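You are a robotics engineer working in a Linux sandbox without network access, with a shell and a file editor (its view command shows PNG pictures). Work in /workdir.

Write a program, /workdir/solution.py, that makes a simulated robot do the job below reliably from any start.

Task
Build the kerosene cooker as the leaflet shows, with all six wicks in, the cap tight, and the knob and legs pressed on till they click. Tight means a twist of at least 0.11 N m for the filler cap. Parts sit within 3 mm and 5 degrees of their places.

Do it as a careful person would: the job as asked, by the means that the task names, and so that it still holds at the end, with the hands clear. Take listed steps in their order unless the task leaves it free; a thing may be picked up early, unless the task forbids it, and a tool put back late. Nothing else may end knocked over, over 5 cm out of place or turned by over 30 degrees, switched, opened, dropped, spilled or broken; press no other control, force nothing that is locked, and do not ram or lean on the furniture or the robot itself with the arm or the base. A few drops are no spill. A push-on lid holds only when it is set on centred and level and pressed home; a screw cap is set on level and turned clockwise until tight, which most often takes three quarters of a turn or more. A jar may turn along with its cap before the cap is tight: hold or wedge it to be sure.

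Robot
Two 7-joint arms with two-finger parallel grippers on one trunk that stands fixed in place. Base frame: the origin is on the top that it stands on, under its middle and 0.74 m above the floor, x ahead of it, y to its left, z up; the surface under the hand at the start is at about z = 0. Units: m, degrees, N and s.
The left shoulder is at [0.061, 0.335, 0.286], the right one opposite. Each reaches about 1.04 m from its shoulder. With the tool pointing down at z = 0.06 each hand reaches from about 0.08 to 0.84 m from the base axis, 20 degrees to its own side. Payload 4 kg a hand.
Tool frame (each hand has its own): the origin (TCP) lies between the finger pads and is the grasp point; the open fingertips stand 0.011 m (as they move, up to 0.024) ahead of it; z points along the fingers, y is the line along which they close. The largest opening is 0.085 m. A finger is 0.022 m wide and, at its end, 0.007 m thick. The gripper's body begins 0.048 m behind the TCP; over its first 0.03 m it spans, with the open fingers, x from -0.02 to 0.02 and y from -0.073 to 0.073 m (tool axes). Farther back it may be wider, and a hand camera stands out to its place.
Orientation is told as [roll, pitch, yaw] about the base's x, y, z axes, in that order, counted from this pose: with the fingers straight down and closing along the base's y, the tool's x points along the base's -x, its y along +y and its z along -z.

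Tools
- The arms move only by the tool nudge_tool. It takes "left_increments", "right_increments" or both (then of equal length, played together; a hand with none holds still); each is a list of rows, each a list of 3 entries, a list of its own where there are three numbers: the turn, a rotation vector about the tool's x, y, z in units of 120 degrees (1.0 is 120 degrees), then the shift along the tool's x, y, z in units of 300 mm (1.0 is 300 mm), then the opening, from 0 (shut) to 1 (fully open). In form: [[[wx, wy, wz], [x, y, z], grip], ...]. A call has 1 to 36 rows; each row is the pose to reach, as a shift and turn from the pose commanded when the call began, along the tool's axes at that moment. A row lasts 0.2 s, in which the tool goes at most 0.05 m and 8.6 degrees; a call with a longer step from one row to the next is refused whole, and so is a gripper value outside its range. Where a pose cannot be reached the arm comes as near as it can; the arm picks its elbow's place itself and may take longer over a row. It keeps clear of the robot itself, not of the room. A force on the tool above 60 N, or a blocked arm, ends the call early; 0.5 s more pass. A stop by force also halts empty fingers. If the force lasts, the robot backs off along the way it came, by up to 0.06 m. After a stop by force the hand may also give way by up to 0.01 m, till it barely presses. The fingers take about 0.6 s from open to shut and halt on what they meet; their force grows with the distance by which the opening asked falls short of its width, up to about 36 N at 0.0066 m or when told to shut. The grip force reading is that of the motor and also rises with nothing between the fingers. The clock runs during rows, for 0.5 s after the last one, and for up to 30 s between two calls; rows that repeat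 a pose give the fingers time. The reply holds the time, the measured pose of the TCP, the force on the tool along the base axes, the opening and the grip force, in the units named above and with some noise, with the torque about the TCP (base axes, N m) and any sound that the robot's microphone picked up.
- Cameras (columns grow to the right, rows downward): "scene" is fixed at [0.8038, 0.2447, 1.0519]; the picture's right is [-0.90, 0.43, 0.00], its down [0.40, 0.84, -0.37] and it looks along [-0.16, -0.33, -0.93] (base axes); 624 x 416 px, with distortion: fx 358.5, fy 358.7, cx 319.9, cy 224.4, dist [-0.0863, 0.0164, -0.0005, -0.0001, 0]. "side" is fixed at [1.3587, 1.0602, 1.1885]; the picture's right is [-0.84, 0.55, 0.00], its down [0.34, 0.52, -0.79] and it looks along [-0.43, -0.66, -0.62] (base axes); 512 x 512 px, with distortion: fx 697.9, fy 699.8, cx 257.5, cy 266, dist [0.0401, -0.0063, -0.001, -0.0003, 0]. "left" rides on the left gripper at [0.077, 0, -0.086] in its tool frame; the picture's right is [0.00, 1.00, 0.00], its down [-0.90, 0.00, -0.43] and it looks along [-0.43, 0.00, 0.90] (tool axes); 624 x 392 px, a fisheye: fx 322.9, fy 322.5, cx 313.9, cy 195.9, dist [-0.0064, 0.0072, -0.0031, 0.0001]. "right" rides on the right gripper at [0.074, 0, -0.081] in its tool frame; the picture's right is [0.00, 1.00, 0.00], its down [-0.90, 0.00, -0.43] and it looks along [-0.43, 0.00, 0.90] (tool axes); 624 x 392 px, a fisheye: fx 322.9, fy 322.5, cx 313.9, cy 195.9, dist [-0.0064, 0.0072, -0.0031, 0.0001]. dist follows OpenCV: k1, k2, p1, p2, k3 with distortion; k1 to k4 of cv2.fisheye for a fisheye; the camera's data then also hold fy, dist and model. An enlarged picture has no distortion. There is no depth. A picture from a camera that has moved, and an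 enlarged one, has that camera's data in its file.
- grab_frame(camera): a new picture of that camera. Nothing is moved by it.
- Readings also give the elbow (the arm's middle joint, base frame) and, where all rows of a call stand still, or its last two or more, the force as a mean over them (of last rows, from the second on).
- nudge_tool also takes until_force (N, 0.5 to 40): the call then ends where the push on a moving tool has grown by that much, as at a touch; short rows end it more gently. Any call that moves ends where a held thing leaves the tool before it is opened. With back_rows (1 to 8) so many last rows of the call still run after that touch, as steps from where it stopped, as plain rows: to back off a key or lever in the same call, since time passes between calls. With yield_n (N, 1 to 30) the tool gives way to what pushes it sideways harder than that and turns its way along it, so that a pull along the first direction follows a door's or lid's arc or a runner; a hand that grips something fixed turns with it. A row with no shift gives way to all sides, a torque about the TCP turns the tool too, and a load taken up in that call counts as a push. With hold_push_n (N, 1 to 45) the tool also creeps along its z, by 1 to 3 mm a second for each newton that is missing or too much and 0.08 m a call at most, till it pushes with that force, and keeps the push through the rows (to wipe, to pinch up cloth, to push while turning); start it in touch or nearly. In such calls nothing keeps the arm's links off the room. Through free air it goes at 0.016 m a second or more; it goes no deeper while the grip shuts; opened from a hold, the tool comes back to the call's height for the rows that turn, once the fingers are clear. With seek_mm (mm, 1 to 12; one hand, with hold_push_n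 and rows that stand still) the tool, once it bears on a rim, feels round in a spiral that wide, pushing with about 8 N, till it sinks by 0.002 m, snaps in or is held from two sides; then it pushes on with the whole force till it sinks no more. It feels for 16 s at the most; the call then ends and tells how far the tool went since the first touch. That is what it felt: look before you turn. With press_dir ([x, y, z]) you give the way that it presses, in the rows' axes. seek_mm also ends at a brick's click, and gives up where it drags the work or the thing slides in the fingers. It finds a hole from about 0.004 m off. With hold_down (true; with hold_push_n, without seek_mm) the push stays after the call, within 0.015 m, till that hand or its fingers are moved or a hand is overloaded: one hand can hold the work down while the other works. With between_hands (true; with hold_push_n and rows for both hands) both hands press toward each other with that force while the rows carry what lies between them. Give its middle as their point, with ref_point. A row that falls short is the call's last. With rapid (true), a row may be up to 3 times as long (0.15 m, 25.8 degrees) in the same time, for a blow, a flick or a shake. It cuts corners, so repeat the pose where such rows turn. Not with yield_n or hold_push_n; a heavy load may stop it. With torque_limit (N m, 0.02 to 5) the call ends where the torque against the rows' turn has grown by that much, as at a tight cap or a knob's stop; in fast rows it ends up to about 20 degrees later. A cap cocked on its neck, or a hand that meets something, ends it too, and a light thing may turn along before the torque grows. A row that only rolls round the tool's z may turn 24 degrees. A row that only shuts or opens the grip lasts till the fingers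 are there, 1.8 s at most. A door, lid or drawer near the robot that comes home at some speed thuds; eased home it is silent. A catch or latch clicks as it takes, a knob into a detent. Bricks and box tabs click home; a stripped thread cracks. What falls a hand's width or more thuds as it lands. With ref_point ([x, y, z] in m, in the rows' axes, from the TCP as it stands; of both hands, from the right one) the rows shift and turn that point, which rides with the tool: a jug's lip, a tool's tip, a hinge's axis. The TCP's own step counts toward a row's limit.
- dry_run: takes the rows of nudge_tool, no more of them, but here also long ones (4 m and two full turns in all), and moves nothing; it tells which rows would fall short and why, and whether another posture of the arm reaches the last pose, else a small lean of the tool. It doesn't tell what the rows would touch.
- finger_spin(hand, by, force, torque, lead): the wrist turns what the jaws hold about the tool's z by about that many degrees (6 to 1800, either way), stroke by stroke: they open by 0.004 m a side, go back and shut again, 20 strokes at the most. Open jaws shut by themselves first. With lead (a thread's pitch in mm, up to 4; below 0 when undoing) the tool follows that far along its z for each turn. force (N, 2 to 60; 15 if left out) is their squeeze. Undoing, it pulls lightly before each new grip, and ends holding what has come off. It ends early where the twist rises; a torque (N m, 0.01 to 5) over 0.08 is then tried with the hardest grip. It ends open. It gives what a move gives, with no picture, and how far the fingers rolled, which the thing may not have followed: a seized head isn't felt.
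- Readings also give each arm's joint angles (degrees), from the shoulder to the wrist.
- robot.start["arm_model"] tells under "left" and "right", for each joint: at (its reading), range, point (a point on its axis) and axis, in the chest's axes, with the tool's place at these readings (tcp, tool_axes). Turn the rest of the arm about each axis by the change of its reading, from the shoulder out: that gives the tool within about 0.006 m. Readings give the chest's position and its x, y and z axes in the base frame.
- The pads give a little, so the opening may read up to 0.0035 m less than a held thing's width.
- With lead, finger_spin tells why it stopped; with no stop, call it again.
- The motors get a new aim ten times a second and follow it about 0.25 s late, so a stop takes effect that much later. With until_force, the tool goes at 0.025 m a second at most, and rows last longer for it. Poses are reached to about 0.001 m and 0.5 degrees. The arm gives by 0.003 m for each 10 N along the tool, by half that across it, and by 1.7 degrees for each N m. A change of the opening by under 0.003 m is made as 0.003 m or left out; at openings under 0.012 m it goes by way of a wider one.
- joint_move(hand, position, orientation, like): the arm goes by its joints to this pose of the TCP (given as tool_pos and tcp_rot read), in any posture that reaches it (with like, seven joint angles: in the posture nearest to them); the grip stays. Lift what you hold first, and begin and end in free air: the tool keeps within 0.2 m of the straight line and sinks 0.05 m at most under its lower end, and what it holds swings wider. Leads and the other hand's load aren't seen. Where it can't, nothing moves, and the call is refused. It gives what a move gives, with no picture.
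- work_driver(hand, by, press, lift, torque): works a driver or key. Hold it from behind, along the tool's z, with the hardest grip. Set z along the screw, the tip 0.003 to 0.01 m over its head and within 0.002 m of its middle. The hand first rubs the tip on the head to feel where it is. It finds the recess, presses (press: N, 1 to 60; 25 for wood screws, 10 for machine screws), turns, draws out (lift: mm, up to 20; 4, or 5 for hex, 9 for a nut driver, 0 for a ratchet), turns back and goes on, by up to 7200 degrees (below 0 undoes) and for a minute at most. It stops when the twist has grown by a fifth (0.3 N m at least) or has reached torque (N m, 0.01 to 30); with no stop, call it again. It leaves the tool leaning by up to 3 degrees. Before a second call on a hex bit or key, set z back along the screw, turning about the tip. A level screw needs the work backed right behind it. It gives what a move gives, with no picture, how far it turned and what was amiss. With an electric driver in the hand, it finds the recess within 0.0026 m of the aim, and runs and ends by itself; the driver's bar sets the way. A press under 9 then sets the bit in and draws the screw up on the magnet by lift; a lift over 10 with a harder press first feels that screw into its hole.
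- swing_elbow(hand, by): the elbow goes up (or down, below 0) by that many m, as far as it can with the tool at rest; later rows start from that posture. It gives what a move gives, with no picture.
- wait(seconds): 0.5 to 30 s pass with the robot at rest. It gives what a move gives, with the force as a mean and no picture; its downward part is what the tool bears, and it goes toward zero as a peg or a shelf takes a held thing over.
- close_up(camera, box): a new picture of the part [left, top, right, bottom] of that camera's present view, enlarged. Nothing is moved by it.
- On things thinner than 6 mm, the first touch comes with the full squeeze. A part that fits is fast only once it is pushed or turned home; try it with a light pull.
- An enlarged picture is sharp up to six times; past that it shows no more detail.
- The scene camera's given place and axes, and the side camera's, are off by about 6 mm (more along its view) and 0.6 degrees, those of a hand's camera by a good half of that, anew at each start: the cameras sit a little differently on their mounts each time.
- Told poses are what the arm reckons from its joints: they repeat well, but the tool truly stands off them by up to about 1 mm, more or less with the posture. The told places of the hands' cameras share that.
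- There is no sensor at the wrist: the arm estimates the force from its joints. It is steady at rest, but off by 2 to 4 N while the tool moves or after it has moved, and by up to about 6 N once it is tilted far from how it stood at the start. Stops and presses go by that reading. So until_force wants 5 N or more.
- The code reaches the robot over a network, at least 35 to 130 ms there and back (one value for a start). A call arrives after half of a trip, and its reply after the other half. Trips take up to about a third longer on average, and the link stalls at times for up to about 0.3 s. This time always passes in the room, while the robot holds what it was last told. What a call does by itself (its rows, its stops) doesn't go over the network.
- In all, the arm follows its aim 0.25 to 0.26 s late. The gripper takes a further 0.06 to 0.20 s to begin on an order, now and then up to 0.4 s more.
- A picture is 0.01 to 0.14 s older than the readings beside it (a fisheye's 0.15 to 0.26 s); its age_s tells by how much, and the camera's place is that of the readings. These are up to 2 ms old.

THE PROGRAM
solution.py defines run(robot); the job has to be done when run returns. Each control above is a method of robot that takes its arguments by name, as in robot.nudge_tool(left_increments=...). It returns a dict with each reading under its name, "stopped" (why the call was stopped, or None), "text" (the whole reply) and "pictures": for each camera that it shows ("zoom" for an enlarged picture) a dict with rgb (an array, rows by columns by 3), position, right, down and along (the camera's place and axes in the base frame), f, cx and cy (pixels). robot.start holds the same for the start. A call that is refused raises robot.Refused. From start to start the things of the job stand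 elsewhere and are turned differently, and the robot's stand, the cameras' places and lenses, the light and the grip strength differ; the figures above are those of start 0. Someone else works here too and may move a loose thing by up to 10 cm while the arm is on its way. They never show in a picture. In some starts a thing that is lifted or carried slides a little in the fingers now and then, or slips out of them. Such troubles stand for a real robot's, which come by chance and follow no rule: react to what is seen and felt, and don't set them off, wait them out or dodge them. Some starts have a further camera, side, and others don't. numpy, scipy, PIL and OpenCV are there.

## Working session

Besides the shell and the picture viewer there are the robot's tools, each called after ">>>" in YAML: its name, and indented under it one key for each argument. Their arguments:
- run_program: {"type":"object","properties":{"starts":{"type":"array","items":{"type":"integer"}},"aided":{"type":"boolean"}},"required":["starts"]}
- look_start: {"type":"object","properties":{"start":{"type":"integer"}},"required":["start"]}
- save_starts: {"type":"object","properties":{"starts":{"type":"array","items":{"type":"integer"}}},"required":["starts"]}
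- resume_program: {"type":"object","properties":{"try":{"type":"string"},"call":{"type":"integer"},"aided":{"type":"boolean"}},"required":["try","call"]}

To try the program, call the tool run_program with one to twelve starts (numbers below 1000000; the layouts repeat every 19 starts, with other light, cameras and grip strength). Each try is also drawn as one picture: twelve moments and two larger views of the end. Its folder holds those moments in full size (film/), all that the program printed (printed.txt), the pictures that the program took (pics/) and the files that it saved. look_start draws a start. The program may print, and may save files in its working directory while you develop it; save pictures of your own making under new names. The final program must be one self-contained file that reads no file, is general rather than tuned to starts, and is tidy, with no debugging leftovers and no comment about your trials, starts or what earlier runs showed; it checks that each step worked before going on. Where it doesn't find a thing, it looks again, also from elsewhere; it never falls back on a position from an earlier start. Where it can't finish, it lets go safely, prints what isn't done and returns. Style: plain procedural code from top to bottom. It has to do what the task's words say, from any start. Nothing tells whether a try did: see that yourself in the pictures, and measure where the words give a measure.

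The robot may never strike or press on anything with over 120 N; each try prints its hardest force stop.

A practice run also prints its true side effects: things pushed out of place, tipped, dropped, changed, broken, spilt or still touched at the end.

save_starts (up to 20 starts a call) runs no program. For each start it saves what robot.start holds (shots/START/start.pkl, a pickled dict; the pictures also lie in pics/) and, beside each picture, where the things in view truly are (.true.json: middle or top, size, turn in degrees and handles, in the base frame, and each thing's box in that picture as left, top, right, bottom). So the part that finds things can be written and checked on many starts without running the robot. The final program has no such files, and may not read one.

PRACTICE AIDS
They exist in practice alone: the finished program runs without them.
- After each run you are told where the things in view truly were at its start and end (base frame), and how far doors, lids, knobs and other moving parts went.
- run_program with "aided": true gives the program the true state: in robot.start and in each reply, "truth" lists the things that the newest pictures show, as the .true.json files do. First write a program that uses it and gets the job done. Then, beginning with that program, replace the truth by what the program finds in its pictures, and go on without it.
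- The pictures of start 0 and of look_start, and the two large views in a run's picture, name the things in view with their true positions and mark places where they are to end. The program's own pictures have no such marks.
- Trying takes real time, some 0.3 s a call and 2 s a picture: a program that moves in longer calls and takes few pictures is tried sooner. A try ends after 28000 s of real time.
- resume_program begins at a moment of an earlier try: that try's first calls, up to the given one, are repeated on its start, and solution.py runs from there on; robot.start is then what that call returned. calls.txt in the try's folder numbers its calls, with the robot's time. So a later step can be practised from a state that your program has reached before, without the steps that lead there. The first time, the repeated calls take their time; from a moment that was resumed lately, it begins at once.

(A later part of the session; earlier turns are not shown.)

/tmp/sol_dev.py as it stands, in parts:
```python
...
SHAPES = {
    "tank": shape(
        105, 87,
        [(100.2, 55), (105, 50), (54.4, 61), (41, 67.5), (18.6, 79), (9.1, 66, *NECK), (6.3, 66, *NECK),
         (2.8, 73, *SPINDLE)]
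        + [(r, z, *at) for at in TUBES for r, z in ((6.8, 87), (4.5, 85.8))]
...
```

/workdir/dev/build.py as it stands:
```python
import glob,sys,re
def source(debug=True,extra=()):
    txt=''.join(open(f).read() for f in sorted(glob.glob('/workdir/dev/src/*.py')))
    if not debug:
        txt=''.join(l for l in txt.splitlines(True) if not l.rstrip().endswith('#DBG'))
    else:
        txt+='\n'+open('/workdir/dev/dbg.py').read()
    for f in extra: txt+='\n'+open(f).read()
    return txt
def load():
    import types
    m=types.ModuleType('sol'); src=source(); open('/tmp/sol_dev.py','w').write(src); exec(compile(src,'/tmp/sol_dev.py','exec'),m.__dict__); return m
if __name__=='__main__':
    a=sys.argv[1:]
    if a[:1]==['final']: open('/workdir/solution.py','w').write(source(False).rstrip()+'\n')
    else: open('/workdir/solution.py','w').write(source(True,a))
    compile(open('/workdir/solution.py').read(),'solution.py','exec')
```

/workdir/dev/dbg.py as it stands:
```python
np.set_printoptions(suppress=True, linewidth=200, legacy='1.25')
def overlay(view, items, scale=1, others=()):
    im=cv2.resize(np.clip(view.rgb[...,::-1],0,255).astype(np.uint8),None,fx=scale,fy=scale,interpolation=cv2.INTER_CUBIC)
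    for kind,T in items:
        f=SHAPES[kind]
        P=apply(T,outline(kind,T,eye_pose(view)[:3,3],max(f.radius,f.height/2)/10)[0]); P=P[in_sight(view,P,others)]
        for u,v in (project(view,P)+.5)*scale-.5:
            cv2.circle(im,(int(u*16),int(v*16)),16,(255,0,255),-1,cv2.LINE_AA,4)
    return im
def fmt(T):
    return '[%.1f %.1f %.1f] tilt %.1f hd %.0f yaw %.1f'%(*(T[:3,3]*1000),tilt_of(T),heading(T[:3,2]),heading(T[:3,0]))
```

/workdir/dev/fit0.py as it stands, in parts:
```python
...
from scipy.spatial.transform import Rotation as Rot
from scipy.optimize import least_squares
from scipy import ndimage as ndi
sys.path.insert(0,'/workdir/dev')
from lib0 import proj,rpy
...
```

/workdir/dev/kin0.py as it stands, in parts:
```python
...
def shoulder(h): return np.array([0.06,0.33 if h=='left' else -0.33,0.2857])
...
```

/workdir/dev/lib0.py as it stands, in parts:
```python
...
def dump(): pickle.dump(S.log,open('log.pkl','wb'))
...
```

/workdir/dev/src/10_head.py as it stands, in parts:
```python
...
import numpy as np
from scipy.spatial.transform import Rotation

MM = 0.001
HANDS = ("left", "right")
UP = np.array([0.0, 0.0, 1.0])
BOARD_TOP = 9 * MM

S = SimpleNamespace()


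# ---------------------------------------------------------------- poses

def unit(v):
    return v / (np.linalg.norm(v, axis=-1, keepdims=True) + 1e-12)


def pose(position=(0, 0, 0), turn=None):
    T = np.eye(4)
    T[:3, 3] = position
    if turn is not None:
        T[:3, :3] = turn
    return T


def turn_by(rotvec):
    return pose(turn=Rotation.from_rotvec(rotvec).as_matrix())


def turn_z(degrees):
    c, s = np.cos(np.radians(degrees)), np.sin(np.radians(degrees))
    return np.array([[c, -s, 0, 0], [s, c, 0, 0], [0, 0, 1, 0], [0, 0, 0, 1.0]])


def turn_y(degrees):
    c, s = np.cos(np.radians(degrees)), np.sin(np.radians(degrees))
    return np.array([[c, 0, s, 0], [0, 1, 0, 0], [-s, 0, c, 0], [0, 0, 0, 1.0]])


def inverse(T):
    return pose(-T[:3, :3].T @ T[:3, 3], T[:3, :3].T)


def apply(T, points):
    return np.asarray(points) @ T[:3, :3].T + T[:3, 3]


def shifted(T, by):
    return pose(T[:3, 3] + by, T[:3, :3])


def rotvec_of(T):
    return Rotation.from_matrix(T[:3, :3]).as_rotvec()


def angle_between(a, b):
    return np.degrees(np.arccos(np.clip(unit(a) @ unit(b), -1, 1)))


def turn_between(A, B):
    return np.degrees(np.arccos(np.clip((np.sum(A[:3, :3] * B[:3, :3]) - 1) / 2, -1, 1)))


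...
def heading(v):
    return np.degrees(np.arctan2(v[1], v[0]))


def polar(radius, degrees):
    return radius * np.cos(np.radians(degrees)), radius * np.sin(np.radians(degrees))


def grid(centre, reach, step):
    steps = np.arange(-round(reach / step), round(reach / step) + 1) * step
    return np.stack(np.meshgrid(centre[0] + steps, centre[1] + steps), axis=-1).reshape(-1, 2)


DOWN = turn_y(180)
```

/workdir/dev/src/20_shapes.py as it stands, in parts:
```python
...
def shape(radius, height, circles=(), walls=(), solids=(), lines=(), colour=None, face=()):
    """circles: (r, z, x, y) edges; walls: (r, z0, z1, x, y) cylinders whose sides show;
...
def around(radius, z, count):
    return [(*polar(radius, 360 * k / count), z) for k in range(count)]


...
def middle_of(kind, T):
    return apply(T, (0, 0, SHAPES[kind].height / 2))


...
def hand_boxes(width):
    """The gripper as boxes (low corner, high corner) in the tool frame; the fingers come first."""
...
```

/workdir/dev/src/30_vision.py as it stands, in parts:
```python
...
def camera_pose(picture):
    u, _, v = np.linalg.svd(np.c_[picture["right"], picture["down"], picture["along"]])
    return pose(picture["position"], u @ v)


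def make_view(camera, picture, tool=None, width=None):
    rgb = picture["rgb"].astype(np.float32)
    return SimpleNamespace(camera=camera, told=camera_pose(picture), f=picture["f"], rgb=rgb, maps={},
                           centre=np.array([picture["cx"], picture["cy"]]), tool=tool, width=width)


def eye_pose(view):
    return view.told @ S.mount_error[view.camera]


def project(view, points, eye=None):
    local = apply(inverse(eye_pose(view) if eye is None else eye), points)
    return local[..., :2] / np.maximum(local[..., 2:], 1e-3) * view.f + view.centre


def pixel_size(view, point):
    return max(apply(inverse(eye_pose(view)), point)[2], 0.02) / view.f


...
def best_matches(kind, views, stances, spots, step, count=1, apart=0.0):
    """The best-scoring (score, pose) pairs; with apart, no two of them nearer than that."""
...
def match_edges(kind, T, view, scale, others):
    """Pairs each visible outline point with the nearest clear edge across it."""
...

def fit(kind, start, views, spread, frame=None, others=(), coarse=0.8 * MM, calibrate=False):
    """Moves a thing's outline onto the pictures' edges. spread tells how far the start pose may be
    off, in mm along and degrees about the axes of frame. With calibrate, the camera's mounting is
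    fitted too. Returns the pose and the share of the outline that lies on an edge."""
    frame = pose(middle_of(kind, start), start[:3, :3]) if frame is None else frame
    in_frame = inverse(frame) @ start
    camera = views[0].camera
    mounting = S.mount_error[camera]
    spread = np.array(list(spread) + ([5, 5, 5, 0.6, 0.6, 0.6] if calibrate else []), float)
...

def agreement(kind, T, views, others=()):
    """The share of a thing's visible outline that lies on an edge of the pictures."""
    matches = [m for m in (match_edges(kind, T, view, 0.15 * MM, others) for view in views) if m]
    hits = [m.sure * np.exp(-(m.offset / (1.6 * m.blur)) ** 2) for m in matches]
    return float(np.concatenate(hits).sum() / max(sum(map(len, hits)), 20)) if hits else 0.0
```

```bash
cd /workdir; python3 - <<'E'
f='/workdir/dev/src/30_vision.py'
s=open(f).read()
a=s.index('def fit(kind'); b=s.index('def agreement')
s=s[:a]+'''def fit(kind, start, views, spread, frame=None, others=(), coarse=0.8 * MM):
    """Moves a thing's outline onto the pictures' edges. spread tells how far the start pose may be
    off, in mm along and degrees about the axes of frame. Returns the pose and its agreement."""
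    frame = pose(middle_of(kind, start), start[:3, :3]) if frame is None else frame
    in_frame = inverse(frame) @ start
    spread = np.array(spread) * np.repeat([MM, np.radians(1)], 3)

    def moved(x):
        return frame @ pose(x[:3] * spread[:3]) @ turn_by(x[3:] * spread[3:]) @ in_frame

    def misses(x, matches):
        T = moved(x)
        return np.concatenate([((project(m.view, apply(T, m.points)) - m.edges) * m.normals).sum(axis=1)
                               for m in matches])

    finest = min(pixel_size(view, middle_of(kind, start)) for view in views)
    scales = [coarse / 2 ** k for k in range(6) if coarse / 2 ** k > 1.3 * finest] + [finest]
    x = np.zeros(6)
    for scale in np.repeat(scales, 3):
        matches = [m for m in (match_edges(kind, moved(x), view, scale, others) for view in views) if m]
        if not matches:
            return start, 0.0
        blur = np.concatenate([np.full(len(m.sure), m.blur) for m in matches])
        worth = np.concatenate([m.sure * min(1, 60 / len(m.sure)) / (0.7 * m.blur) ** 2 for m in matches])
        miss = misses(x, matches)
        slope = np.stack([(misses(x + 1e-3 * e, matches) - miss) / 1e-3 for e in np.eye(6)], axis=1)
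        change = np.zeros(6)
        for width in (4, 2.5, 1.6, 1.6):
            weight = worth / (1 + ((miss + slope @ change) / (width * blur)) ** 2) ** 2
            change = -np.linalg.solve(slope.T * weight @ slope + np.eye(6), slope.T * weight @ miss + x)
        x += change
    return moved(x), agreement(kind, moved(x), views, others)


'''+s[b:]
s=s.replace('''def project(view, points, eye=None):
    local = apply(inverse(eye_pose(view) if eye is None else eye), points)''','''def project(view, points):
    local = apply(inverse(eye_pose(view)), points)''')
open(f,'w').write(s)
f='/workdir/dev/src/10_head.py'
s=open(f).read()
s=s.replace("from scipy.spatial.transform import Rotation\n","from scipy.optimize import least_squares\nfrom scipy.spatial.transform import Rotation\n")
s=s.replace("S = SimpleNamespace()\n",'''S = SimpleNamespace()


class Trouble(Exception):
    """A step that cannot be carried out as things stand."""
''')
open(f,'w').write(s)
E
cat > dev/src/40_arms.py <<'E'

# ---------------------------------------------------------------- the arms and the room they need

UPPER_ARM, FOREARM, WRIST_TO_TOOL = 0.4208, 0.3143, 0.3095
JOINT_SIGNS = {"left": np.array([-1, 1, 1, 1, 1, 1, 1]), "right": np.array([1, 1, -1, 1, -1, 1, -1])}
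JOINT_LIMITS = np.array([165, 115, 165, 141, 160, 111, 158])
OPEN = 0.085


def command(name, **arguments):
    reply = getattr(S.robot, name)(**arguments)
    S.reading.update(reply)
    trace(name, arguments, reply)  #DBG
    return reply


def tool_pose(hand):
    turn = Rotation.from_euler("xyz", S.reading[hand + "_tcp_rot"], degrees=True).as_matrix()
    return pose(S.reading[hand + "_tool_pos"], turn) @ DOWN


def joints_of(hand):
    return np.array(S.reading[hand + "_joint angles"])


def width_of(hand):
    return S.reading[hand + "_gripper_width"]


def arm_links(hand, joints):
    """The elbow's and the wrist's place and the tool's pose at these joint angles."""
    a = joints * JOINT_SIGNS[hand]
    elbow = pose(S.shoulder[hand]) @ turn_z(a[0]) @ turn_y(a[1]) @ pose(UP * UPPER_ARM)
    wrist = elbow @ turn_z(a[2]) @ turn_y(a[3]) @ pose(UP * FOREARM)
    tool = wrist @ turn_z(a[4]) @ turn_y(a[5]) @ turn_z(a[6] + 180) @ pose(UP * WRIST_TO_TOOL)
    return elbow[:3, 3], wrist[:3, 3], tool


def elbow_axes(hand, wrist):
    out = unit(wrist - S.shoulder[hand])
    up = unit(UP - out * out[2])
    return out, up, np.cross(up, out) * (1 if hand == "left" else -1)


def swivel_of(hand):
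    """By how many degrees the elbow is swung outward from straight up."""
    elbow, wrist, _ = arm_links(hand, joints_of(hand))
    _, up, side = elbow_axes(hand, wrist)
    return heading([(elbow - S.shoulder[hand]) @ up, (elbow - S.shoulder[hand]) @ side])


def posture(hand, T, swivel=8):
    """Joint angles for a tool pose with the elbow up, or None if it is not well within reach."""
    wrist = apply(T, (0, 0, -WRIST_TO_TOOL))
    span = np.linalg.norm(wrist - S.shoulder[hand])
    if not 0.2 < span < 0.716:
        return None
    out, up, side = elbow_axes(hand, wrist)
    along = (UPPER_ARM ** 2 - FOREARM ** 2 + span ** 2) / (2 * span)
    rise, swing = polar(np.sqrt(max(UPPER_ARM ** 2 - along ** 2, 0)), swivel)
    upper = unit(out * along + up * rise + side * swing)
    forward = 1 if upper[:2] @ out[:2] > 0 else -1
    a1, a2 = heading(upper * forward), forward * angle_between(upper, UP)
    A = (turn_z(a1) @ turn_y(a2))[:3, :3]
    lower = A.T @ (wrist - S.shoulder[hand] - upper * UPPER_ARM)
    a3, a4 = heading(lower), angle_between(lower, UP)
    M = (A @ (turn_z(a3) @ turn_y(a4))[:3, :3]).T @ (T @ turn_z(180))[:3, :3]
    joints = np.array([a1, a2, a3, a4, heading(M[:, 2]), angle_between(M[:, 2], UP), heading([-M[2, 0], M[2, 1]])])
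    return joints * JOINT_SIGNS[hand] if (np.abs(joints) < JOINT_LIMITS).all() and joints[5] > 12 else None


def strain(joints):
    """Grows from 0 as a posture nears a joint's limit or the arm's full stretch."""
    return (np.sum(np.clip((np.abs(joints) - JOINT_LIMITS) / 30 + 1, 0, 1) ** 2)
            + np.clip((45 - joints[3]) / 20, 0, 1) ** 2 + np.clip((35 - joints[5]) / 20, 0, 1) ** 2)


def surface_points(kind):
    """Points all over a thing, in its own frame, to keep the hands off."""
    if kind == "leaflet":
        k, y = np.meshgrid(np.linspace(0, 1, 21), np.linspace(-0.225, 0.225, 31))
        return np.c_[0.008 - 0.16 * k.ravel(), y.ravel(), 0.258 * k.ravel()]
    if kind == "board":
        return np.vstack([np.linspace(line[:3], line[3:], 60) for line in SHAPES[kind].lines])
    points = []
    for inner, outer, z0, z1, x, y in SHAPES[kind].solids:
        levels = [(outer, z) for z in np.linspace(z0, z1, int((z1 - z0) / 0.012) + 2)]
        for r, z in levels + [(r, z1) for r in np.arange(inner, outer - 0.002, 0.008)]:
            points += [(x + dx, y + dy, z) for dx, dy, _ in around(r, z, int(2 * np.pi * r / 0.006) + 4)]
    return np.array(points)


SURFACES = {kind: surface_points(kind) for kind in SHAPES}


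def obstacles(without=()):
    posts = [(x + dx, y + dy, z) for x, y, top in ((0, 0, 0.7), (*S.shoulder["left"][:2], 0.2),
                                                    (*S.shoulder["right"][:2], 0.2))
             for z in np.arange(0, top, 0.025) for dx, dy, _ in around(0.06, z, 14)]
    carried = [held.name for held in S.held.values()]
    return np.vstack([posts] + [apply(T, SURFACES[kind]) for name, (kind, T) in S.things.items()
                                if name not in without and name not in carried])


def floor_under(points, margin=0.0):
    """The height of the board or the table under each point."""
    height = np.zeros(np.shape(points)[:-1])
    for kind, T in S.things.values():
        if kind == "board":
            local = np.abs(apply(inverse(T), points)[..., :2])
            height = np.where((local < np.array([0.15, 0.14]) + margin).all(axis=-1), BOARD_TOP, height)
    return height


def box_clearance(T, boxes, cloud):
    """How far boxes, given in the frame T, stay off the points and the floor; 0.04 m at most."""
    local = apply(inverse(T), cloud)
    low, high = boxes[:, 0], boxes[:, 1]
    local = local[((local > low.min(axis=0) - 0.04) & (local < high.max(axis=0) + 0.04)).all(axis=1)]
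    gap = 0.04
    if len(local):
        outside = np.maximum(low[:, None] - local, local - high[:, None])
        gap = (np.linalg.norm(np.maximum(outside, 0), axis=2) + np.minimum(outside.max(axis=2), 0)).min()
    corners = apply(T, np.stack([np.where(pick, high, low) for pick in np.ndindex(2, 2, 2)]))
    return min(gap, 0.04), (corners[..., 2] - floor_under(corners)).min()


def hand_clearance(T, width, cloud):
    return box_clearance(T, hand_boxes(width), cloud)


def arm_clearance(hand, joints, cloud):
    elbow, wrist, _ = arm_links(hand, joints)
    cloud = cloud[(cloud[:, 2] > min(wrist[2], elbow[2], 0.28) - 0.1)
                  & (np.linalg.norm(cloud[:, :2] - S.shoulder[hand][:2], axis=1) > 0.07)]
    links = np.vstack([np.linspace(S.shoulder[hand], elbow, 10), np.linspace(elbow, wrist, 8)])
    return np.linalg.norm(cloud[:, None] - links, axis=2).min(initial=1) - 0.05


def load_clearance(kind, T, cloud):
    form = SHAPES[kind]
    return box_clearance(T, np.array([[(-form.radius, -form.radius, 0), (form.radius, form.radius, form.height)]]),
                         cloud)


# ---------------------------------------------------------------- moving

def play(hand, path, **options):
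    """Runs the tool through a list of poses, one for each row. Returns the last reply."""
    while True:
        start = inverse(tool_pose(hand))
        rows = []
        for T in path[:36]:
            step = start @ T
            if rows and turn_between(step, np.eye(4)) > 170:
                break
            rows.append([(np.degrees(rotvec_of(step)) / 120).tolist(), (step[:3, 3] / 0.3).tolist(),
                         S.opening[hand] / OPEN])
        reply = command("nudge_tool", **{hand + "_increments": rows}, **options)
        rest = path[len(rows):]
        if reply["stopped"] or not rest:
            return reply
        path = between(tool_pose(hand), rest[0], 0.04) + rest[1:]


def between(A, B, step, turn=7.0):
    """Poses on the straight way from A to B, at most step m and turn degrees apart."""
    count = int(max(np.linalg.norm(B[:3, 3] - A[:3, 3]) / step, turn_between(A, B) / turn)) + 1
    rotvec = rotvec_of(inverse(A) @ B)
    return [shifted(A @ turn_by(rotvec * k / count), (B[:3, 3] - A[:3, 3]) * k / count) for k in range(1, count + 1)]


def line_to(hand, goal, step=0.015, rest=0, **options):
    return play(hand, between(tool_pose(hand), goal, step, 4.0) + [goal] * rest, **options)


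def settle(hand, goal):
    """Takes out the last fraction of a millimetre by which the tool misses a pose."""
    for _ in range(3):
        T = tool_pose(hand)
        if np.linalg.norm(T[:3, 3] - goal[:3, 3]) < 0.3 * MM and turn_between(T, goal) < 0.3:
            break
        line_to(hand, goal, 0.005, rest=1)


def set_opening(hand, width):
    S.opening[hand] = float(np.clip(width, 0, OPEN))
    return play(hand, [tool_pose(hand)] * 3 if width > 0 else [tool_pose(hand)] * 5)


def within_reach(hand, T):
    arm = apply(T, (0, 0, -WRIST_TO_TOOL)) - S.shoulder[hand]
    span = np.linalg.norm(arm)
    return shifted(T, unit(arm) * (np.clip(span, 0.265, 0.72) - span))


def crossing(hand, start, goal, height):
    """The level part of a journey; the tool turns the way its joints allow."""
    first, last = joints_of(hand), posture(hand, goal, np.clip(swivel_of(hand), -20, 30))
    last = posture(hand, goal) if last is None else last
    if last is None:
        raise Trouble("out of reach")
    errors = [rotvec_of(inverse(arm_links(hand, q)[2]) @ T) for q, T in ((first, start), (last, goal))]
    count = int(max(np.linalg.norm(goal[:2, 3] - start[:2, 3]) / 0.03, np.abs(last - first).max() / 12)) + 1
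    path = []
    for k in np.linspace(0, 1, count + 1):
        T = arm_links(hand, first + k * (last - first))[2] @ turn_by(errors[0] + k * (errors[1] - errors[0]))
        T[:3, 3] = (*(start[:2, 3] + k * (goal[:2, 3] - start[:2, 3])), height)
        path.append(within_reach(hand, T))
    return path


def paced(corners, step):
    """Rows along a chain of poses, which start and end gently."""
    fine = [corners[0]]
    for T in corners[1:]:
        fine += between(fine[-1], T, step / 6, 7.6 / 6)
    effort = np.cumsum([0] + [max(np.linalg.norm(A[:3, 3] - B[:3, 3]) / step, turn_between(A, B) / 7.6)
                              for A, B in zip(fine, fine[1:])])
    rows, k = [], 0
    while k < len(fine) - 1:
        stride = min(1, 0.4 + 0.6 * effort[k], 0.3 + 0.4 * (effort[-1] - effort[k]))
        k = max(k + 1, np.searchsorted(effort, effort[k] + stride, side="right") - 1)
        rows.append(fine[k])
    return rows


def travel(hand, goal):
    """Up, across as low as is safe, and down to a pose in free air."""
    start, cloud, held = tool_pose(hand), obstacles(), S.held.get(hand)
    width = max(width_of(hand), S.opening[hand])

    def room(T):
        gaps = hand_clearance(T, width, cloud)
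        return min(*gaps, *load_clearance(held.kind, T @ held.pose, cloud)) if held else min(gaps)

    for height in max(start[2, 3], goal[2, 3]) + np.arange(0, 0.3, 0.02):
        across = crossing(hand, start, goal, height)
        if all(room(T) > 0.018 for T in across):
            break
    else:
        raise Trouble("no free way")
    reply = play(hand, paced([start] + across + [goal], 0.03 if held else 0.044) + [goal])
    if reply["stopped"] and not held:
        raise Trouble(reply["stopped"])
    if not reply["stopped"] and (np.linalg.norm(tool_pose(hand)[:3, 3] - goal[:3, 3]) > 0.004
                                 or turn_between(tool_pose(hand), goal) > 2):
        line_to(hand, goal, rest=1)
    return reply


def home_pose(hand):
    """High and out to the hand's own side, with the wrist in the middle of its range."""
    side = 25 if hand == "left" else -25
    return pose(S.shoulder[hand] + (*polar(0.42, side), 0.06)) @ turn_z(side + 180) @ DOWN


def straighten(hand):
    """Brings the arm home by its joints, which also puts the elbow back up."""
    T = tool_pose(hand)
    if T[2, 3] < 0.33:
        line_to(hand, within_reach(hand, shifted(T, UP * (0.34 - T[2, 3]))), 0.03)
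    goal = home_pose(hand)
    angles = Rotation.from_matrix((goal @ DOWN)[:3, :3]).as_euler("xyz", degrees=True)
    command("joint_move", hand=hand, position=goal[:3, 3].tolist(), orientation=angles.tolist(),
            like=posture(hand, goal).tolist())


def make_way(hand):
    """Gets a hand ready for work and the other one out of its way."""
    other = HANDS[hand == "left"]
    if np.linalg.norm(tool_pose(other)[:3, 3] - home_pose(other)[:3, 3]) > 0.02:
        T = tool_pose(other)
        keep_turn = pose(home_pose(other)[:3, 3], T[:3, :3])
        joints = posture(other, keep_turn)
        travel(other, keep_turn if joints is not None and strain(joints) < 0.3 else home_pose(other))
    if not -25 < swivel_of(hand) < 40:
        straighten(hand)

E
cat > dev/src/50_survey.py <<'E'

# ---------------------------------------------------------------- taking pictures and finding the work

def photograph(camera, point, radius):
    """An enlarged picture of the ball with this radius around a point."""
    lens = S.robot.start["pictures"][camera]
    eye = S.mount[camera] if camera == "scene" else tool_pose(camera) @ S.mount[camera]
    local = apply(inverse(eye @ S.mount_error[camera]), point)
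    off_axis = np.radians(angle_between(local, UP))
    bend = np.tan if camera == "scene" else float
    size = np.array(lens["rgb"].shape[1::-1])
    centre = np.clip(unit(local[:2]) * lens["f"] * bend(off_axis) + (lens["cx"], lens["cy"]), 20, size - 20)
    half = np.minimum(max(lens["f"] * bend(np.arctan(radius / np.linalg.norm(local))), 40),
                      np.minimum(centre, size - centre))
    box = np.round([*(centre - half), *(centre + half)]).astype(int).tolist()
    picture = command("close_up", camera=camera, box=box)["pictures"]["zoom"]
    if camera == "scene":
        view = make_view(camera, picture)
    else:
        view = make_view(camera, picture, picture_tool(camera, picture), width_of(camera))
    keep_view(view)  #DBG
    return view


def picture_tool(hand, picture):
    return camera_pose(picture) @ inverse(S.mount[hand])


def look_pose(hand, point, distance, aside=(0, 0), off_axis=12, yaws=range(0, 360, 15)):
    """A tool pose whose camera looks at a point from about above it, moved aside by (x, y)."""
    cloud, now, choices = obstacles(), joints_of(hand), []
    sight = unit(np.array([*-np.array(aside), -distance])) * distance
    for lean in (0, 15, 30, -15, 45):
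        for yaw in yaws:
            T = turn_z(yaw) @ turn_y(lean) @ DOWN
            ray = apply(T @ turn_y(-off_axis), UP * distance)
            T = shifted(T, point - ray - apply(T, S.mount[hand][:3, 3]))
            joints = posture(hand, T)
            if joints is not None:
                cost = angle_between(ray, sight) / 8 + 2 * strain(joints) + np.abs(joints - now).max() / 90
                choices.append((cost, T, joints))
    for _, T, joints in sorted(choices, key=lambda choice: choice[0]):
        if min(*hand_clearance(T, OPEN, cloud), arm_clearance(hand, joints, cloud)) > 0.02:
            return T
    raise Trouble("no place to look from")


def look_at(hand, point, radius, distance, **where):
    travel(hand, look_pose(hand, point, distance, **where))
    return photograph(hand, point, radius)


def find_layout():
    """Finds the tank, the two boards and the leaflet in the scene camera's picture."""
    view = photograph("scene", (0.45, 0, 0), 0.7)
    score, tank = best_matches("tank", [view], [np.eye(4)], grid((0.5, 0), 0.36, 0.006), 0.006)[0]
    spots = grid(tank[:2, 3], 0.42, 0.008)
    away = np.linalg.norm(spots - tank[:2, 3], axis=1)
    pairs = []
    for first in best_matches("board", [view], [turn_z(a) for a in range(0, 180, 4)],
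                              spots[(away > 0.24) & (away < 0.4)], 0.008, 3, 0.1):
        across = heading(first[1][:3, 3] - tank[:3, 3]) + 90
        pair = [best_matches("board", [view], [turn_z(across + a) for a in range(-24, 25, 2)],
                             grid(near, reach, 0.005), 0.005)[0]
                for near, reach in ((first[1][:2, 3], 0.03), (2 * tank[:2, 3] - first[1][:2, 3], 0.14))]
        pairs.append((pair[0][0] + pair[1][0], sorted((T for _, T in pair), key=lambda T: -T[1, 3])))
    board_score, boards = max(pairs, key=lambda pair: pair[0])
    ahead = unit(np.cross(boards[0][:3, 3] - boards[1][:3, 3], UP))
    leaflet = best_matches("leaflet", [view], [turn_z(heading(ahead) + a) for a in range(-24, 25, 2)],
                           grid(tank[:3, 3] - 0.21 * ahead, 0.16, 0.008), 0.008)[0]
    note("layout", score, board_score, leaflet[0])  #DBG
    if score < 0.15 or board_score < 0.5:
        raise Trouble("the tank and the boards are not in sight")
    S.things = {"tank": ("tank", tank), "left board": ("board", boards[0]), "right board": ("board", boards[1]),
                "leaflet": ("leaflet", leaflet[1])}


def measure_tank(view, near, reach, yaw_known):
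    """The tank's pose as one picture has it, with no trust in the camera's mounting."""
    yaws = np.arange(-6, 7, 3) if yaw_known else np.arange(0, 60, 4)
    rough = best_matches("tank", [view], [pose(turn=near[:3, :3]) @ turn_z(a) for a in yaws],
                         grid(near[:2, 3], reach, 0.003), 0.003)[0][1]
    fits = [fit("tank", rough @ turn_z(a), [view], (5, 5, 6, 1, 1, 4), coarse=1.6 * MM)
            for a in ([0] if yaw_known else range(0, 360, 60))]
    note("tank", [round(q, 2) for _, q in fits], fmt(max(fits, key=lambda found: found[1])[0]))  #DBG
    return max(fits, key=lambda found: found[1])


def calibrate(hand, yaw_known):
    """Looks at the tank from several sides, which tells how the hand's camera really sits."""
    make_way(hand)
    seen, tank = [], S.things["tank"][1]
    outward = heading(tank[:3, 3] - S.shoulder[hand]) + 180
    side = 1 if joints_of(hand)[6] * JOINT_SIGNS[hand][6] < 0 else -1
    for turn, distance, off_axis in ((105, 0.27, 14), (35, 0.2, 24), (-35, 0.26, 8), (-105, 0.21, 22)):
        view = look_at(hand, apply(tank, UP * 0.06), 0.115 if seen else 0.14, distance, off_axis=off_axis,
                       yaws=[outward + side * turn + a for a in (-10, 0, 10)])
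        T, share = measure_tank(view, tank, 0.018 if seen else 0.11, yaw_known or bool(seen))
        if share > 0.5:
            seen.append((view.told, inverse(eye_pose(view)) @ T))
            tank = pose((*T[:2, 3], 0)) @ turn_z(heading(T[:3, 0]))
    if len(seen) < 3:
        raise Trouble("the tank does not show clearly")

    def unpack(x):
        return pose(x[:3] * MM) @ turn_by(np.radians(x[3:6])), tank @ pose(x[6:9] * MM) @ turn_z(x[9])

    def misfit(x):
        error, T = unpack(x)
        rows = [x[:3] / 5, x[3:6] / 0.6, [x[8] / 0.4]]
        for told, in_camera in seen:
            off = pose(-UP * 0.07) @ inverse(T) @ told @ error @ in_camera @ pose(UP * 0.07)
            rows += [off[:3, 3] / (0.25 * MM), np.degrees(rotvec_of(off)) / 0.1]
        return np.concatenate(rows)

    solved = least_squares(misfit, np.zeros(10))
    S.mount_error[hand], tank = unpack(solved.x)
    S.things["tank"] = ("tank", tank)
    note("calibration", hand, np.round(solved.x, 2), np.round(solved.fun[7:].reshape(-1, 6) * ([.25] * 3 + [.1] * 3), 2).tolist(), fmt(tank))  #DBG


def survey_views(hand, centre):
    """Two wide pictures of the table around a point, from places some way apart."""
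    outward = heading(np.array(centre) - S.shoulder[hand]) + 180
    return [look_at(hand, np.array([*centre[:2], 0.0]), 0.29, 0.44, aside=polar(0.12, outward + turn), off_axis=9)
            for turn in (70, -70)]


def set_up(robot):
    S.robot, S.reading = robot, dict(robot.start)
    S.things, S.held, S.done = {}, {}, []
    S.opening = {hand: OPEN for hand in HANDS}
    S.shoulder = {hand: np.array([*robot.start["arm_model"][hand]["point"][0][:2], 0])
                  + robot.start["chest position"] for hand in HANDS}
    S.mount = {hand: inverse(tool_pose(hand)) @ camera_pose(robot.start["pictures"][hand]) for hand in HANDS}
    S.mount["scene"] = camera_pose(robot.start["pictures"]["scene"])
    S.mount_error = {camera: np.eye(4) for camera in S.mount}

E
cat >> dev/dbg.py <<'E'
import pickle as _pk, time as _tm
_T0=_tm.time(); _VIEWS=[]; _N=[0]; _LOG=[]
def note(*a):
    line=' '.join(str(round(float(x),3)) if isinstance(x,(float,np.floating)) else str(x) for x in a)
    line='[%d t%.0f r%.0f v%d] '%(_N[0],getattr(S,'reading',{}).get('time',0),_tm.time()-_T0,len(_VIEWS)-1)+line
    if hasattr(S,'robot'):
        open('notes.txt','a').write(line+'\n')
    else: print(line)
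def trace(name,arguments,reply):
    _N[0]+=1
    h=arguments.get('hand') or next((k[:-11] for k in arguments if k.endswith('_increments')),None)
    if name=='close_up': return
    h=h or 'left'
    opts={k:v for k,v in arguments.items() if not k.endswith('_increments') and k not in('like','orientation','position')}
    extra=[l for l in reply['text'].split('\n') if not l.startswith(('time','left_','right_','chest','left joints','right joints'))]
    T=tool_pose(h)
    open('trace.txt','a').write('%d t%.1f %s %s n%d %s p%s rot%s F%s M%s w%.1f g%.0f j7 %.0f sw %.0f %s\n'%(_N[0],reply['time'],name,h,len(arguments.get(h+'_increments',[])),opts,np.round(T[:3,3]*1000,1),reply[h+'_tcp_rot'],reply[h+'_wrist_force'],reply[h+'_wrist_torque'],reply[h+'_gripper_width']*1000,reply[h+'_finger_force'],joints_of(h)[6],swivel_of(h),extra))
def keep_view(view):
    d=dict(view.__dict__); d['rgb']=view.rgb.astype(np.uint8); d['maps']={}
    d['things']=dict(S.things); d['held']={k:dict(v.__dict__) for k,v in S.held.items()}; d['mount_error']=dict(S.mount_error); d['truth']=S.reading.get('truth'); d['call']=_N[0]
    _VIEWS.append(1)
    with open('views.pkl','ab') as f: _pk.dump(d,f)
def load_views(run):
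    out=[]
    with open(run+'/views.pkl','rb') as f:
        while True:
            try: d=_pk.load(f)
            except EOFError: return out
            d['rgb']=d['rgb'].astype(np.float32); out.append(SimpleNamespace(**d))
E
cat > dev/e4.py <<'E'
def run(robot):
    set_up(robot)
    for hand in HANDS: straighten(hand)
    find_layout()
    for hand in HANDS:
        calibrate(hand, hand=='right')
        survey_views(hand, S.things[hand+' board'][1][:3,3])
    note('end')
E
python3 dev/build.py dev/e4.py
```

```text
(no output)
```

>>> run_program:
  starts: [1,17]
  aided: true

```text
start 1: the program ran to its end; ended at 73 s after 29 calls; force stops 0; side effects: none; picture: runs/007_start1/film.png
truly, at the start (base frame, m): cooker tank middle [0.54, 0.027, 0.044], turned 139.0 degrees; wick middle [0.458, 0.263, 0.029], turned 144.0 degrees; wick middle [0.426, 0.286, 0.029], turned 144.0 degrees; wick middle [0.393, 0.31, 0.029], turned 144.0 degrees; wick middle [0.361, 0.333, 0.029], turned 144.0 degrees; wick middle [0.328, 0.357, 0.029], turned 144.0 degrees; wick middle [0.296, 0.38, 0.029], turned 144.0 degrees; small flame sleeve middle [0.865, -0.166, 0.042], turned 29.0 degrees; wide flame sleeve middle [0.625, -0.158, 0.047], turned 112.0 degrees; heat shield middle [0.8, -0.294, 0.059], turned 123.0 degrees; flame spreader middle [0.819, -0.088, 0.02], turned 8.0 degrees; pan ring middle [0.303, 0.185, 0.023], turned 144.0 degrees; filler cap middle [0.684, -0.047, 0.018], turned 51.0 degrees; wick knob middle [0.119, 0.182, 0.018], turned -124.0 degrees; cooker leg middle [0.68, -0.338, 0.07], turned 135.0 degrees; cooker leg middle [0.631, -0.288, 0.07], turned 135.0 degrees
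truly, at the end (base frame, m): cooker tank middle [0.54, 0.027, 0.044], turned 139.0 degrees; wick middle [0.458, 0.263, 0.029], turned 144.0 degrees; wick middle [0.426, 0.286, 0.029], turned 144.0 degrees; wick middle [0.393, 0.31, 0.029], turned 144.0 degrees; wick middle [0.361, 0.333, 0.029], turned 144.0 degrees; wick middle [0.328, 0.357, 0.029], turned 144.0 degrees; wick middle [0.296, 0.38, 0.029], turned 144.0 degrees; small flame sleeve middle [0.865, -0.166, 0.042], turned 29.0 degrees; wide flame sleeve middle [0.625, -0.158, 0.047], turned 112.0 degrees; heat shield middle [0.8, -0.294, 0.059], turned 123.0 degrees; flame spreader middle [0.819, -0.088, 0.02], turned 8.0 degrees; pan ring middle [0.303, 0.185, 0.023], turned 144.0 degrees; filler cap middle [0.684, -0.047, 0.018], turned 51.0 degrees; wick knob middle [0.119, 0.182, 0.018], turned -124.0 degrees; cooker leg middle [0.68, -0.338, 0.07], turned 135.0 degrees; cooker leg middle [0.631, -0.288, 0.07], turned 135.0 degrees

start 17: the program ran to its end; ended at 69 s after 30 calls; force stops 0; side effects: none; picture: runs/007_start17/film.png
truly, at the start (base frame, m): cooker tank middle [0.494, 0.045, 0.044], turned 88.0 degrees; wick middle [0.611, 0.257, 0.029], turned 87.0 degrees; wick middle [0.613, 0.297, 0.029], turned 87.0 degrees; wick middle [0.615, 0.337, 0.029], turned 87.0 degrees; wick middle [0.617, 0.377, 0.029], turned 87.0 degrees; wick middle [0.619, 0.417, 0.029], turned 87.0 degrees; wick middle [0.621, 0.457, 0.029], turned 87.0 degrees; small flame sleeve middle [0.663, -0.413, 0.025], turned -169.0 degrees; wide flame sleeve middle [0.484, -0.14, 0.047], turned -5.0 degrees; heat shield middle [0.524, -0.311, 0.059], turned 97.0 degrees; flame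 spreader middle [0.645, -0.209, 0.022], turned -138.0 degrees; pan ring middle [0.461, 0.345, 0.023], turned 87.0 degrees; filler cap middle [0.381, -0.074, 0.009], turned -66.0 degrees; wick knob middle [0.429, 0.47, 0.018], turned 150.0 degrees; cooker leg middle [0.425, -0.325, 0.07], turned 97.0 degrees; cooker leg middle [0.416, -0.256, 0.07], turned 97.0 degrees
truly, at the end (base frame, m): cooker tank middle [0.494, 0.045, 0.044], turned 88.0 degrees; wick middle [0.611, 0.257, 0.029], turned 87.0 degrees; wick middle [0.613, 0.297, 0.029], turned 87.0 degrees; wick middle [0.615, 0.337, 0.029], turned 87.0 degrees; wick middle [0.617, 0.377, 0.029], turned 87.0 degrees; wick middle [0.619, 0.417, 0.029], turned 87.0 degrees; wick middle [0.621, 0.457, 0.029], turned 87.0 degrees; small flame sleeve middle [0.663, -0.413, 0.025], turned -169.0 degrees; wide flame sleeve middle [0.484, -0.14, 0.047], turned -5.0 degrees; heat shield middle [0.524, -0.311, 0.059], turned 97.0 degrees; flame spreader middle [0.645, -0.209, 0.022], turned -138.0 degrees; pan ring middle [0.461, 0.345, 0.023], turned 87.0 degrees; filler cap middle [0.381, -0.074, 0.009], turned -66.0 degrees; wick knob middle [0.429, 0.47, 0.018], turned 150.0 degrees; cooker leg middle [0.425, -0.325, 0.07], turned 97.0 degrees; cooker leg middle [0.416, -0.256, 0.07], turned 97.0 degrees
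```

```bash
cd /workdir; for d in $(ls -d runs/* | tail -2); do echo $d; cat $d/notes.txt; cut -c1-170 $d/trace.txt | head -30; done
```

```text
runs/007_start1
[4 t18 r17 v0] layout 0.303 1.235 0.687
[6 t23 r25 v1] tank [0.74, 0.65, 0.7, 0.65, 0.7, 0.66] [538.8 31.8 5.8] tilt 0.2 hd -80 yaw 48.2
[8 t28 r30 v2] tank [0.74] [540.2 30.6 6.3] tilt 0.4 hd -110 yaw 48.2
[10 t32 r35 v3] tank [0.76] [542.1 26.6 5.1] tilt 0.2 hd -160 yaw 48.2
[12 t36 r40 v4] tank [0.78] [539.2 24.2 5.7] tilt 0.1 hd 156 yaw 48.2
[12 t36 r40 v4] calibration left [ 1.3   1.59  5.87 -0.08  0.25 -0.53  2.75  2.54  0.08  0.55] [[0.07, 0.01, 0.21, 0.01, -0.1, -0.0], [-0.01, -0.1, 0.17, -0.05, -0.13, -0.01], [0.02, 0.24, -0.51, 0.02, -0.04, -0.0], [-0.07, -0.15, 0.16, 0.05, -0.1, 0.01]] [539.2 28.0 0.1] tilt 0.0 hd 0 yaw 48.8
[19 t53 r62 v7] tank [0.74] [535.1 29.0 3.2] tilt 0.2 hd -57 yaw 48.5
[21 t57 r67 v8] tank [0.7] [534.0 24.5 3.2] tilt 0.2 hd -17 yaw 48.3
[23 t61 r72 v9] tank [0.73] [539.3 22.5 4.7] tilt 0.1 hd -16 yaw 48.4
[25 t65 r79 v10] tank [0.71] [543.7 25.2 5.5] tilt 0.1 hd 156 yaw 48.4
[25 t65 r79 v10] calibration right [-2.52 -3.97  3.75  0.15 -0.01  0.3  -1.94  4.23  0.04 -0.29] [[0.12, 0.17, -1.22, 0.09, 0.02, 0.09], [-0.24, -0.21, -0.17, 0.09, -0.02, -0.1], [0.3, 0.17, 0.37, 0.11, -0.1, 0.01], [-0.17, -0.12, 1.04, 0.03, -0.09, -0.0]] [539.3 26.5 0.0] tilt 0.0 hd 0 yaw 48.1
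[29 t73 r90 v12] end
1 t1.0 nudge_tool left n2 {} p[431.7 159.6 340.3] rot[0.0, 0.0, 0.0] F[-0.3, 3.2, -3.0] M[-0.4, 0.03, -0.13] w85.2 g0 j7 142 sw 17 []
2 t9.2 joint_move left n0 {'hand': 'left'} p[440.9 507.3 345.6] rot[0.1, 0.0, -155.1] F[-1.0, 2.0, -2.2] M[-0.31, -0.11, 0.01] w85.2 g0 j7 -6 sw 8 []
3 t17.5 joint_move right n0 {'hand': 'right'} p[ 440.9 -507.8  345.8] rot[0.1, -0.1, 154.9] F[0.7, 0.1, 0.8] M[0.01, 0.25, -0.01] w85.2 g0 j7 -6 sw 8 []
5 t23.1 nudge_tool left n19 {} p[516.3 -19.5 226.1] rot[-0.2, 14.8, -116.8] F[-0.1, 2.0, -1.2] M[-0.36, 0.18, 0.26] w85.2 g0 j7 -118 sw 15 []
7 t27.9 nudge_tool left n13 {} p[494.6  21.6 145.9] rot[-0.1, 30.3, -166.9] F[-1.5, 1.7, -1.2] M[-0.22, -0.24, 0.03] w85.2 g0 j7 -109 sw 13 []
9 t31.9 nudge_tool left n16 {} p[495.1 101.4 214.6] rot[-0.2, 15.0, 123.1] F[-1.2, 1.5, -3.5] M[-0.48, -0.23, 0.03] w85.2 g0 j7 3 sw 35 []
11 t35.7 nudge_tool left n15 {} p[558.4  48.3 165.5] rot[0.3, 15.0, 53.2] F[0.6, 1.0, -2.4] M[-0.25, 0.17, 0.22] w85.2 g0 j7 73 sw 62 []
13 t40.9 nudge_tool left n20 {} p[322.5 237.4 348.5] rot[-0.4, 0.2, 44.7] F[-1.5, 0.3, -2.1] M[-0.01, -0.4, 0.06] w85.2 g0 j7 122 sw -5 []
15 t44.0 nudge_tool left n12 {} p[315.2 411.2 297.5] rot[0.4, 30.0, 90.2] F[0.0, 1.0, -2.0] M[-0.32, -0.1, 0.04] w85.2 g0 j7 136 sw 2 []
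17 t48.9 nudge_tool left n21 {} p[440.7 508.1 347. ] rot[0.1, 0.2, -155.2] F[-0.7, 0.3, -1.5] M[-0.22, -0.15, 0.13] w85.2 g0 j7 0 sw 1 []
18 t53.4 nudge_tool right n20 {} p[507.6  76.  226.8] rot[-0.1, 15.1, 121.9] F[-0.1, 0.3, 1.0] M[-0.2, -0.14, 0.18] w85.2 g0 j7 -115 sw 13 []
20 t57.0 nudge_tool right n12 {} p[491.4  34.1 146.9] rot[0.0, 30.0, 171.7] F[0.6, -0.4, 0.1] M[0.04, -0.11, 0.23] w85.2 g0 j7 -102 sw 10 []
22 t60.9 nudge_tool right n16 {} p[495.2 -49.1 214.5] rot[0.2, 15.2, -118.2] F[-0.3, 0.0, 0.3] M[-0.03, -0.1, 0.16] w85.2 g0 j7 6 sw 33 []
24 t64.7 nudge_tool right n15 {} p[557.    3.7 165. ] rot[-0.2, 15.1, -48.2] F[1.3, 0.8, 1.7] M[-0.19, 0.22, 0.32] w85.2 g0 j7 78 sw 60 []
26 t68.8 nudge_tool right n16 {} p[ 671.8 -380.6  297. ] rot[0.0, 29.9, -105.2] F[0.7, -0.6, 1.2] M[-0.17, 0.22, 0.25] w85.2 g0 j7 68 sw 61 []
28 t72.7 nudge_tool right n16 {} p[ 647.9 -162.3  339.5] rot[0.1, -14.6, -29.8] F[0.3, 0.2, -1.0] M[-0.09, -0.08, 0.05] w85.2 g0 j7 108 sw 50 []
runs/007_start17
[5 t18 r18 v0] layout 0.585 1.412 0.542
[7 t24 r26 v1] tank [0.65, 0.71, 0.66, 0.7, 0.66, 0.75] [495.7 44.6 0.6] tilt 0.3 hd -74 yaw -2.5
[9 t28 r31 v2] tank [0.73] [494.5 42.3 1.0] tilt 0.5 hd -124 yaw -2.4
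[11 t33 r36 v3] tank [0.76] [492.7 41.8 0.7] tilt 0.2 hd 144 yaw -2.5
[13 t36 r41 v4] tank [0.75] [492.2 44.7 1.4] tilt 0.4 hd 96 yaw -2.4
[13 t36 r41 v4] calibration left [-3.05 -0.76  1.19 -0.28  0.31 -0.36  1.58 -0.49 -0.26  0.34] [[-0.09, 0.38, -0.45, -0.06, 0.0, -0.07], [-0.17, -0.36, 0.02, 0.05, -0.09, -0.04], [0.01, -0.16, -0.25, 0.04, 0.07, 0.04], [0.25, 0.14, 0.57, -0.02, -0.02, 0.07]] [493.8 44.1 -0.3] tilt 0.0 hd 0 yaw -2.1
[20 t50 r60 v7] tank [0.73] [498.6 47.4 6.6] tilt 0.1 hd 171 yaw -2.2
[22 t54 r64 v8] tank [0.68] [494.0 49.3 7.4] tilt 0.1 hd -160 yaw -2.2
[24 t58 r70 v9] tank [0.71] [492.5 47.1 6.9] tilt 0.1 hd -143 yaw -2.3
[26 t61 r75 v10] tank [0.71] [492.9 42.6 7.4] tilt 0.2 hd -170 yaw -2.3
[26 t61 r75 v10] calibration right [ 3.78 -1.37  7.04 -0.05  0.02 -0.3   2.41  2.85  0.    0.34] [[-0.01, 0.06, -0.53, 0.04, -0.14, 0.04], [-0.13, -0.05, 0.5, 0.01, -0.09, 0.02], [0.11, 0.14, -0.24, 0.06, -0.07, -0.02], [0.03, -0.14, 0.27, -0.02, -0.18, -0.04]] [495.5 45.3 0.0] tilt 0.0 hd 0 yaw -1.9
[30 t69 r86 v12] end
1 t0.8 nudge_tool left n1 {} p[465.2 280.9 340.5] rot[-0.2, -0.1, 0.0] F[-0.1, 1.1, -1.0] M[-0.08, 0.01, -0.1] w85.2 g0 j7 150 sw 31 []
2 t9.4 joint_move left n0 {'hand': 'left'} p[440.9 507.5 345.4] rot[0.1, -0.1, -155.3] F[0.3, 0.2, -0.5] M[0.02, 0.03, -0.02] w85.2 g0 j7 -5 sw 8 []
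3 t10.1 nudge_tool right n1 {} p[ 436.9 -143.1  340.8] rot[0.1, -0.1, 0.0] F[0.5, -1.2, 0.4] M[0.19, 0.08, 0.04] w85.2 g0 j7 141 sw 17 []
4 t18.2 joint_move right n0 {'hand': 'right'} p[ 440.6 -507.7  345.7] rot[0.0, 0.0, 154.9] F[2.1, -0.5, 1.5] M[-0.02, 0.04, -0.18] w85.2 g0 j7 -6 sw 8 []
6 t23.8 nudge_tool left n18 {} p[470.4   3.7 225.8] rot[-0.1, 15.2, -117.3] F[0.4, 0.6, -1.3] M[0.01, 0.14, 0.02] w85.2 g0 j7 -124 sw 16 []
8 t28.4 nudge_tool left n13 {} p[451.7  34.  145.4] rot[-0.1, 29.8, -167.2] F[1.1, 1.0, -0.9] M[-0.22, 0.16, -0.14] w85.2 g0 j7 -115 sw 14 []
10 t32.6 nudge_tool left n17 {} p[472.1  76.5 232.3] rot[-0.1, 0.0, 122.2] F[0.8, 0.3, -0.7] M[0.04, 0.14, -0.03] w85.2 g0 j7 -1 sw 35 []
12 t36.5 nudge_tool left n15 {} p[508.6  63.6 165. ] rot[-0.4, 15.2, 52.7] F[0.2, 0.5, -0.3] M[-0.04, -0.02, 0.05] w85.2 g0 j7 68 sw 60 []
14 t40.3 nudge_tool left n15 {} p[501.3 382.  349.9] rot[0.3, -0.2, 74.8] F[1.0, 1.2, -1.4] M[-0.15, 0.04, 0.01] w85.2 g0 j7 78 sw 53 []
16 t43.3 nudge_tool left n12 {} p[407.6 530.5 297.3] rot[-0.2, 30.0, 120.0] F[1.2, 1.2, -1.1] M[-0.24, 0.1, -0.11] w85.2 g0 j7 70 sw 61 []
18 t45.0 nudge_tool left n5 {} p[440.8 507.9 345.6] rot[-0.2, 30.2, 119.9] F[0.3, 0.6, 0.2] M[-0.21, 0.06, -0.04] w85.2 g0 j7 67 sw 59 []
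19 t49.8 nudge_tool right n21 {} p[459.8  89.3 226.4] rot[0.1, 15.1, 125.9] F[0.0, 0.4, 1.5] M[0.05, -0.18, 0.19] w85.2 g0 j7 -120 sw 19 []
21 t53.5 nudge_tool right n13 {} p[456.   50.9 145.7] rot[0.0, 30.0, 176.0] F[0.7, -0.1, 4.1] M[0.05, 0.09, -0.05] w85.2 g0 j7 -107 sw 15 []
23 t57.5 nudge_tool right n16 {} p[459.5 -26.1 215. ] rot[0.0, 15.2, -114.3] F[0.6, -1.2, 1.8] M[0.11, -0.09, -0.07] w85.2 g0 j7 0 sw 38 []
25 t61.4 nudge_tool right n15 {} p[510.5  29.1 165.1] rot[-0.2, 15.1, -44.7] F[-0.7, 1.0, 1.5] M[-0.25, -0.2, -0.22] w85.2 g0 j7 72 sw 65 []
27 t65.6 nudge_tool right n17 {} p[ 489.5 -404.9  297.7] rot[0.3, 30.2, -104.5] F[1.1, 0.0, 3.3] M[-0.27, -0.1, -0.13] w85.2 g0 j7 61 sw 67 []
29 t68.8 nudge_tool right n12 {} p[ 538.3 -236.9  347.3] rot[-0.2, 0.0, -59.9] F[0.7, -1.5, 2.1] M[0.11, -0.13, -0.07] w85.2 g0 j7 76 sw 59 []
```

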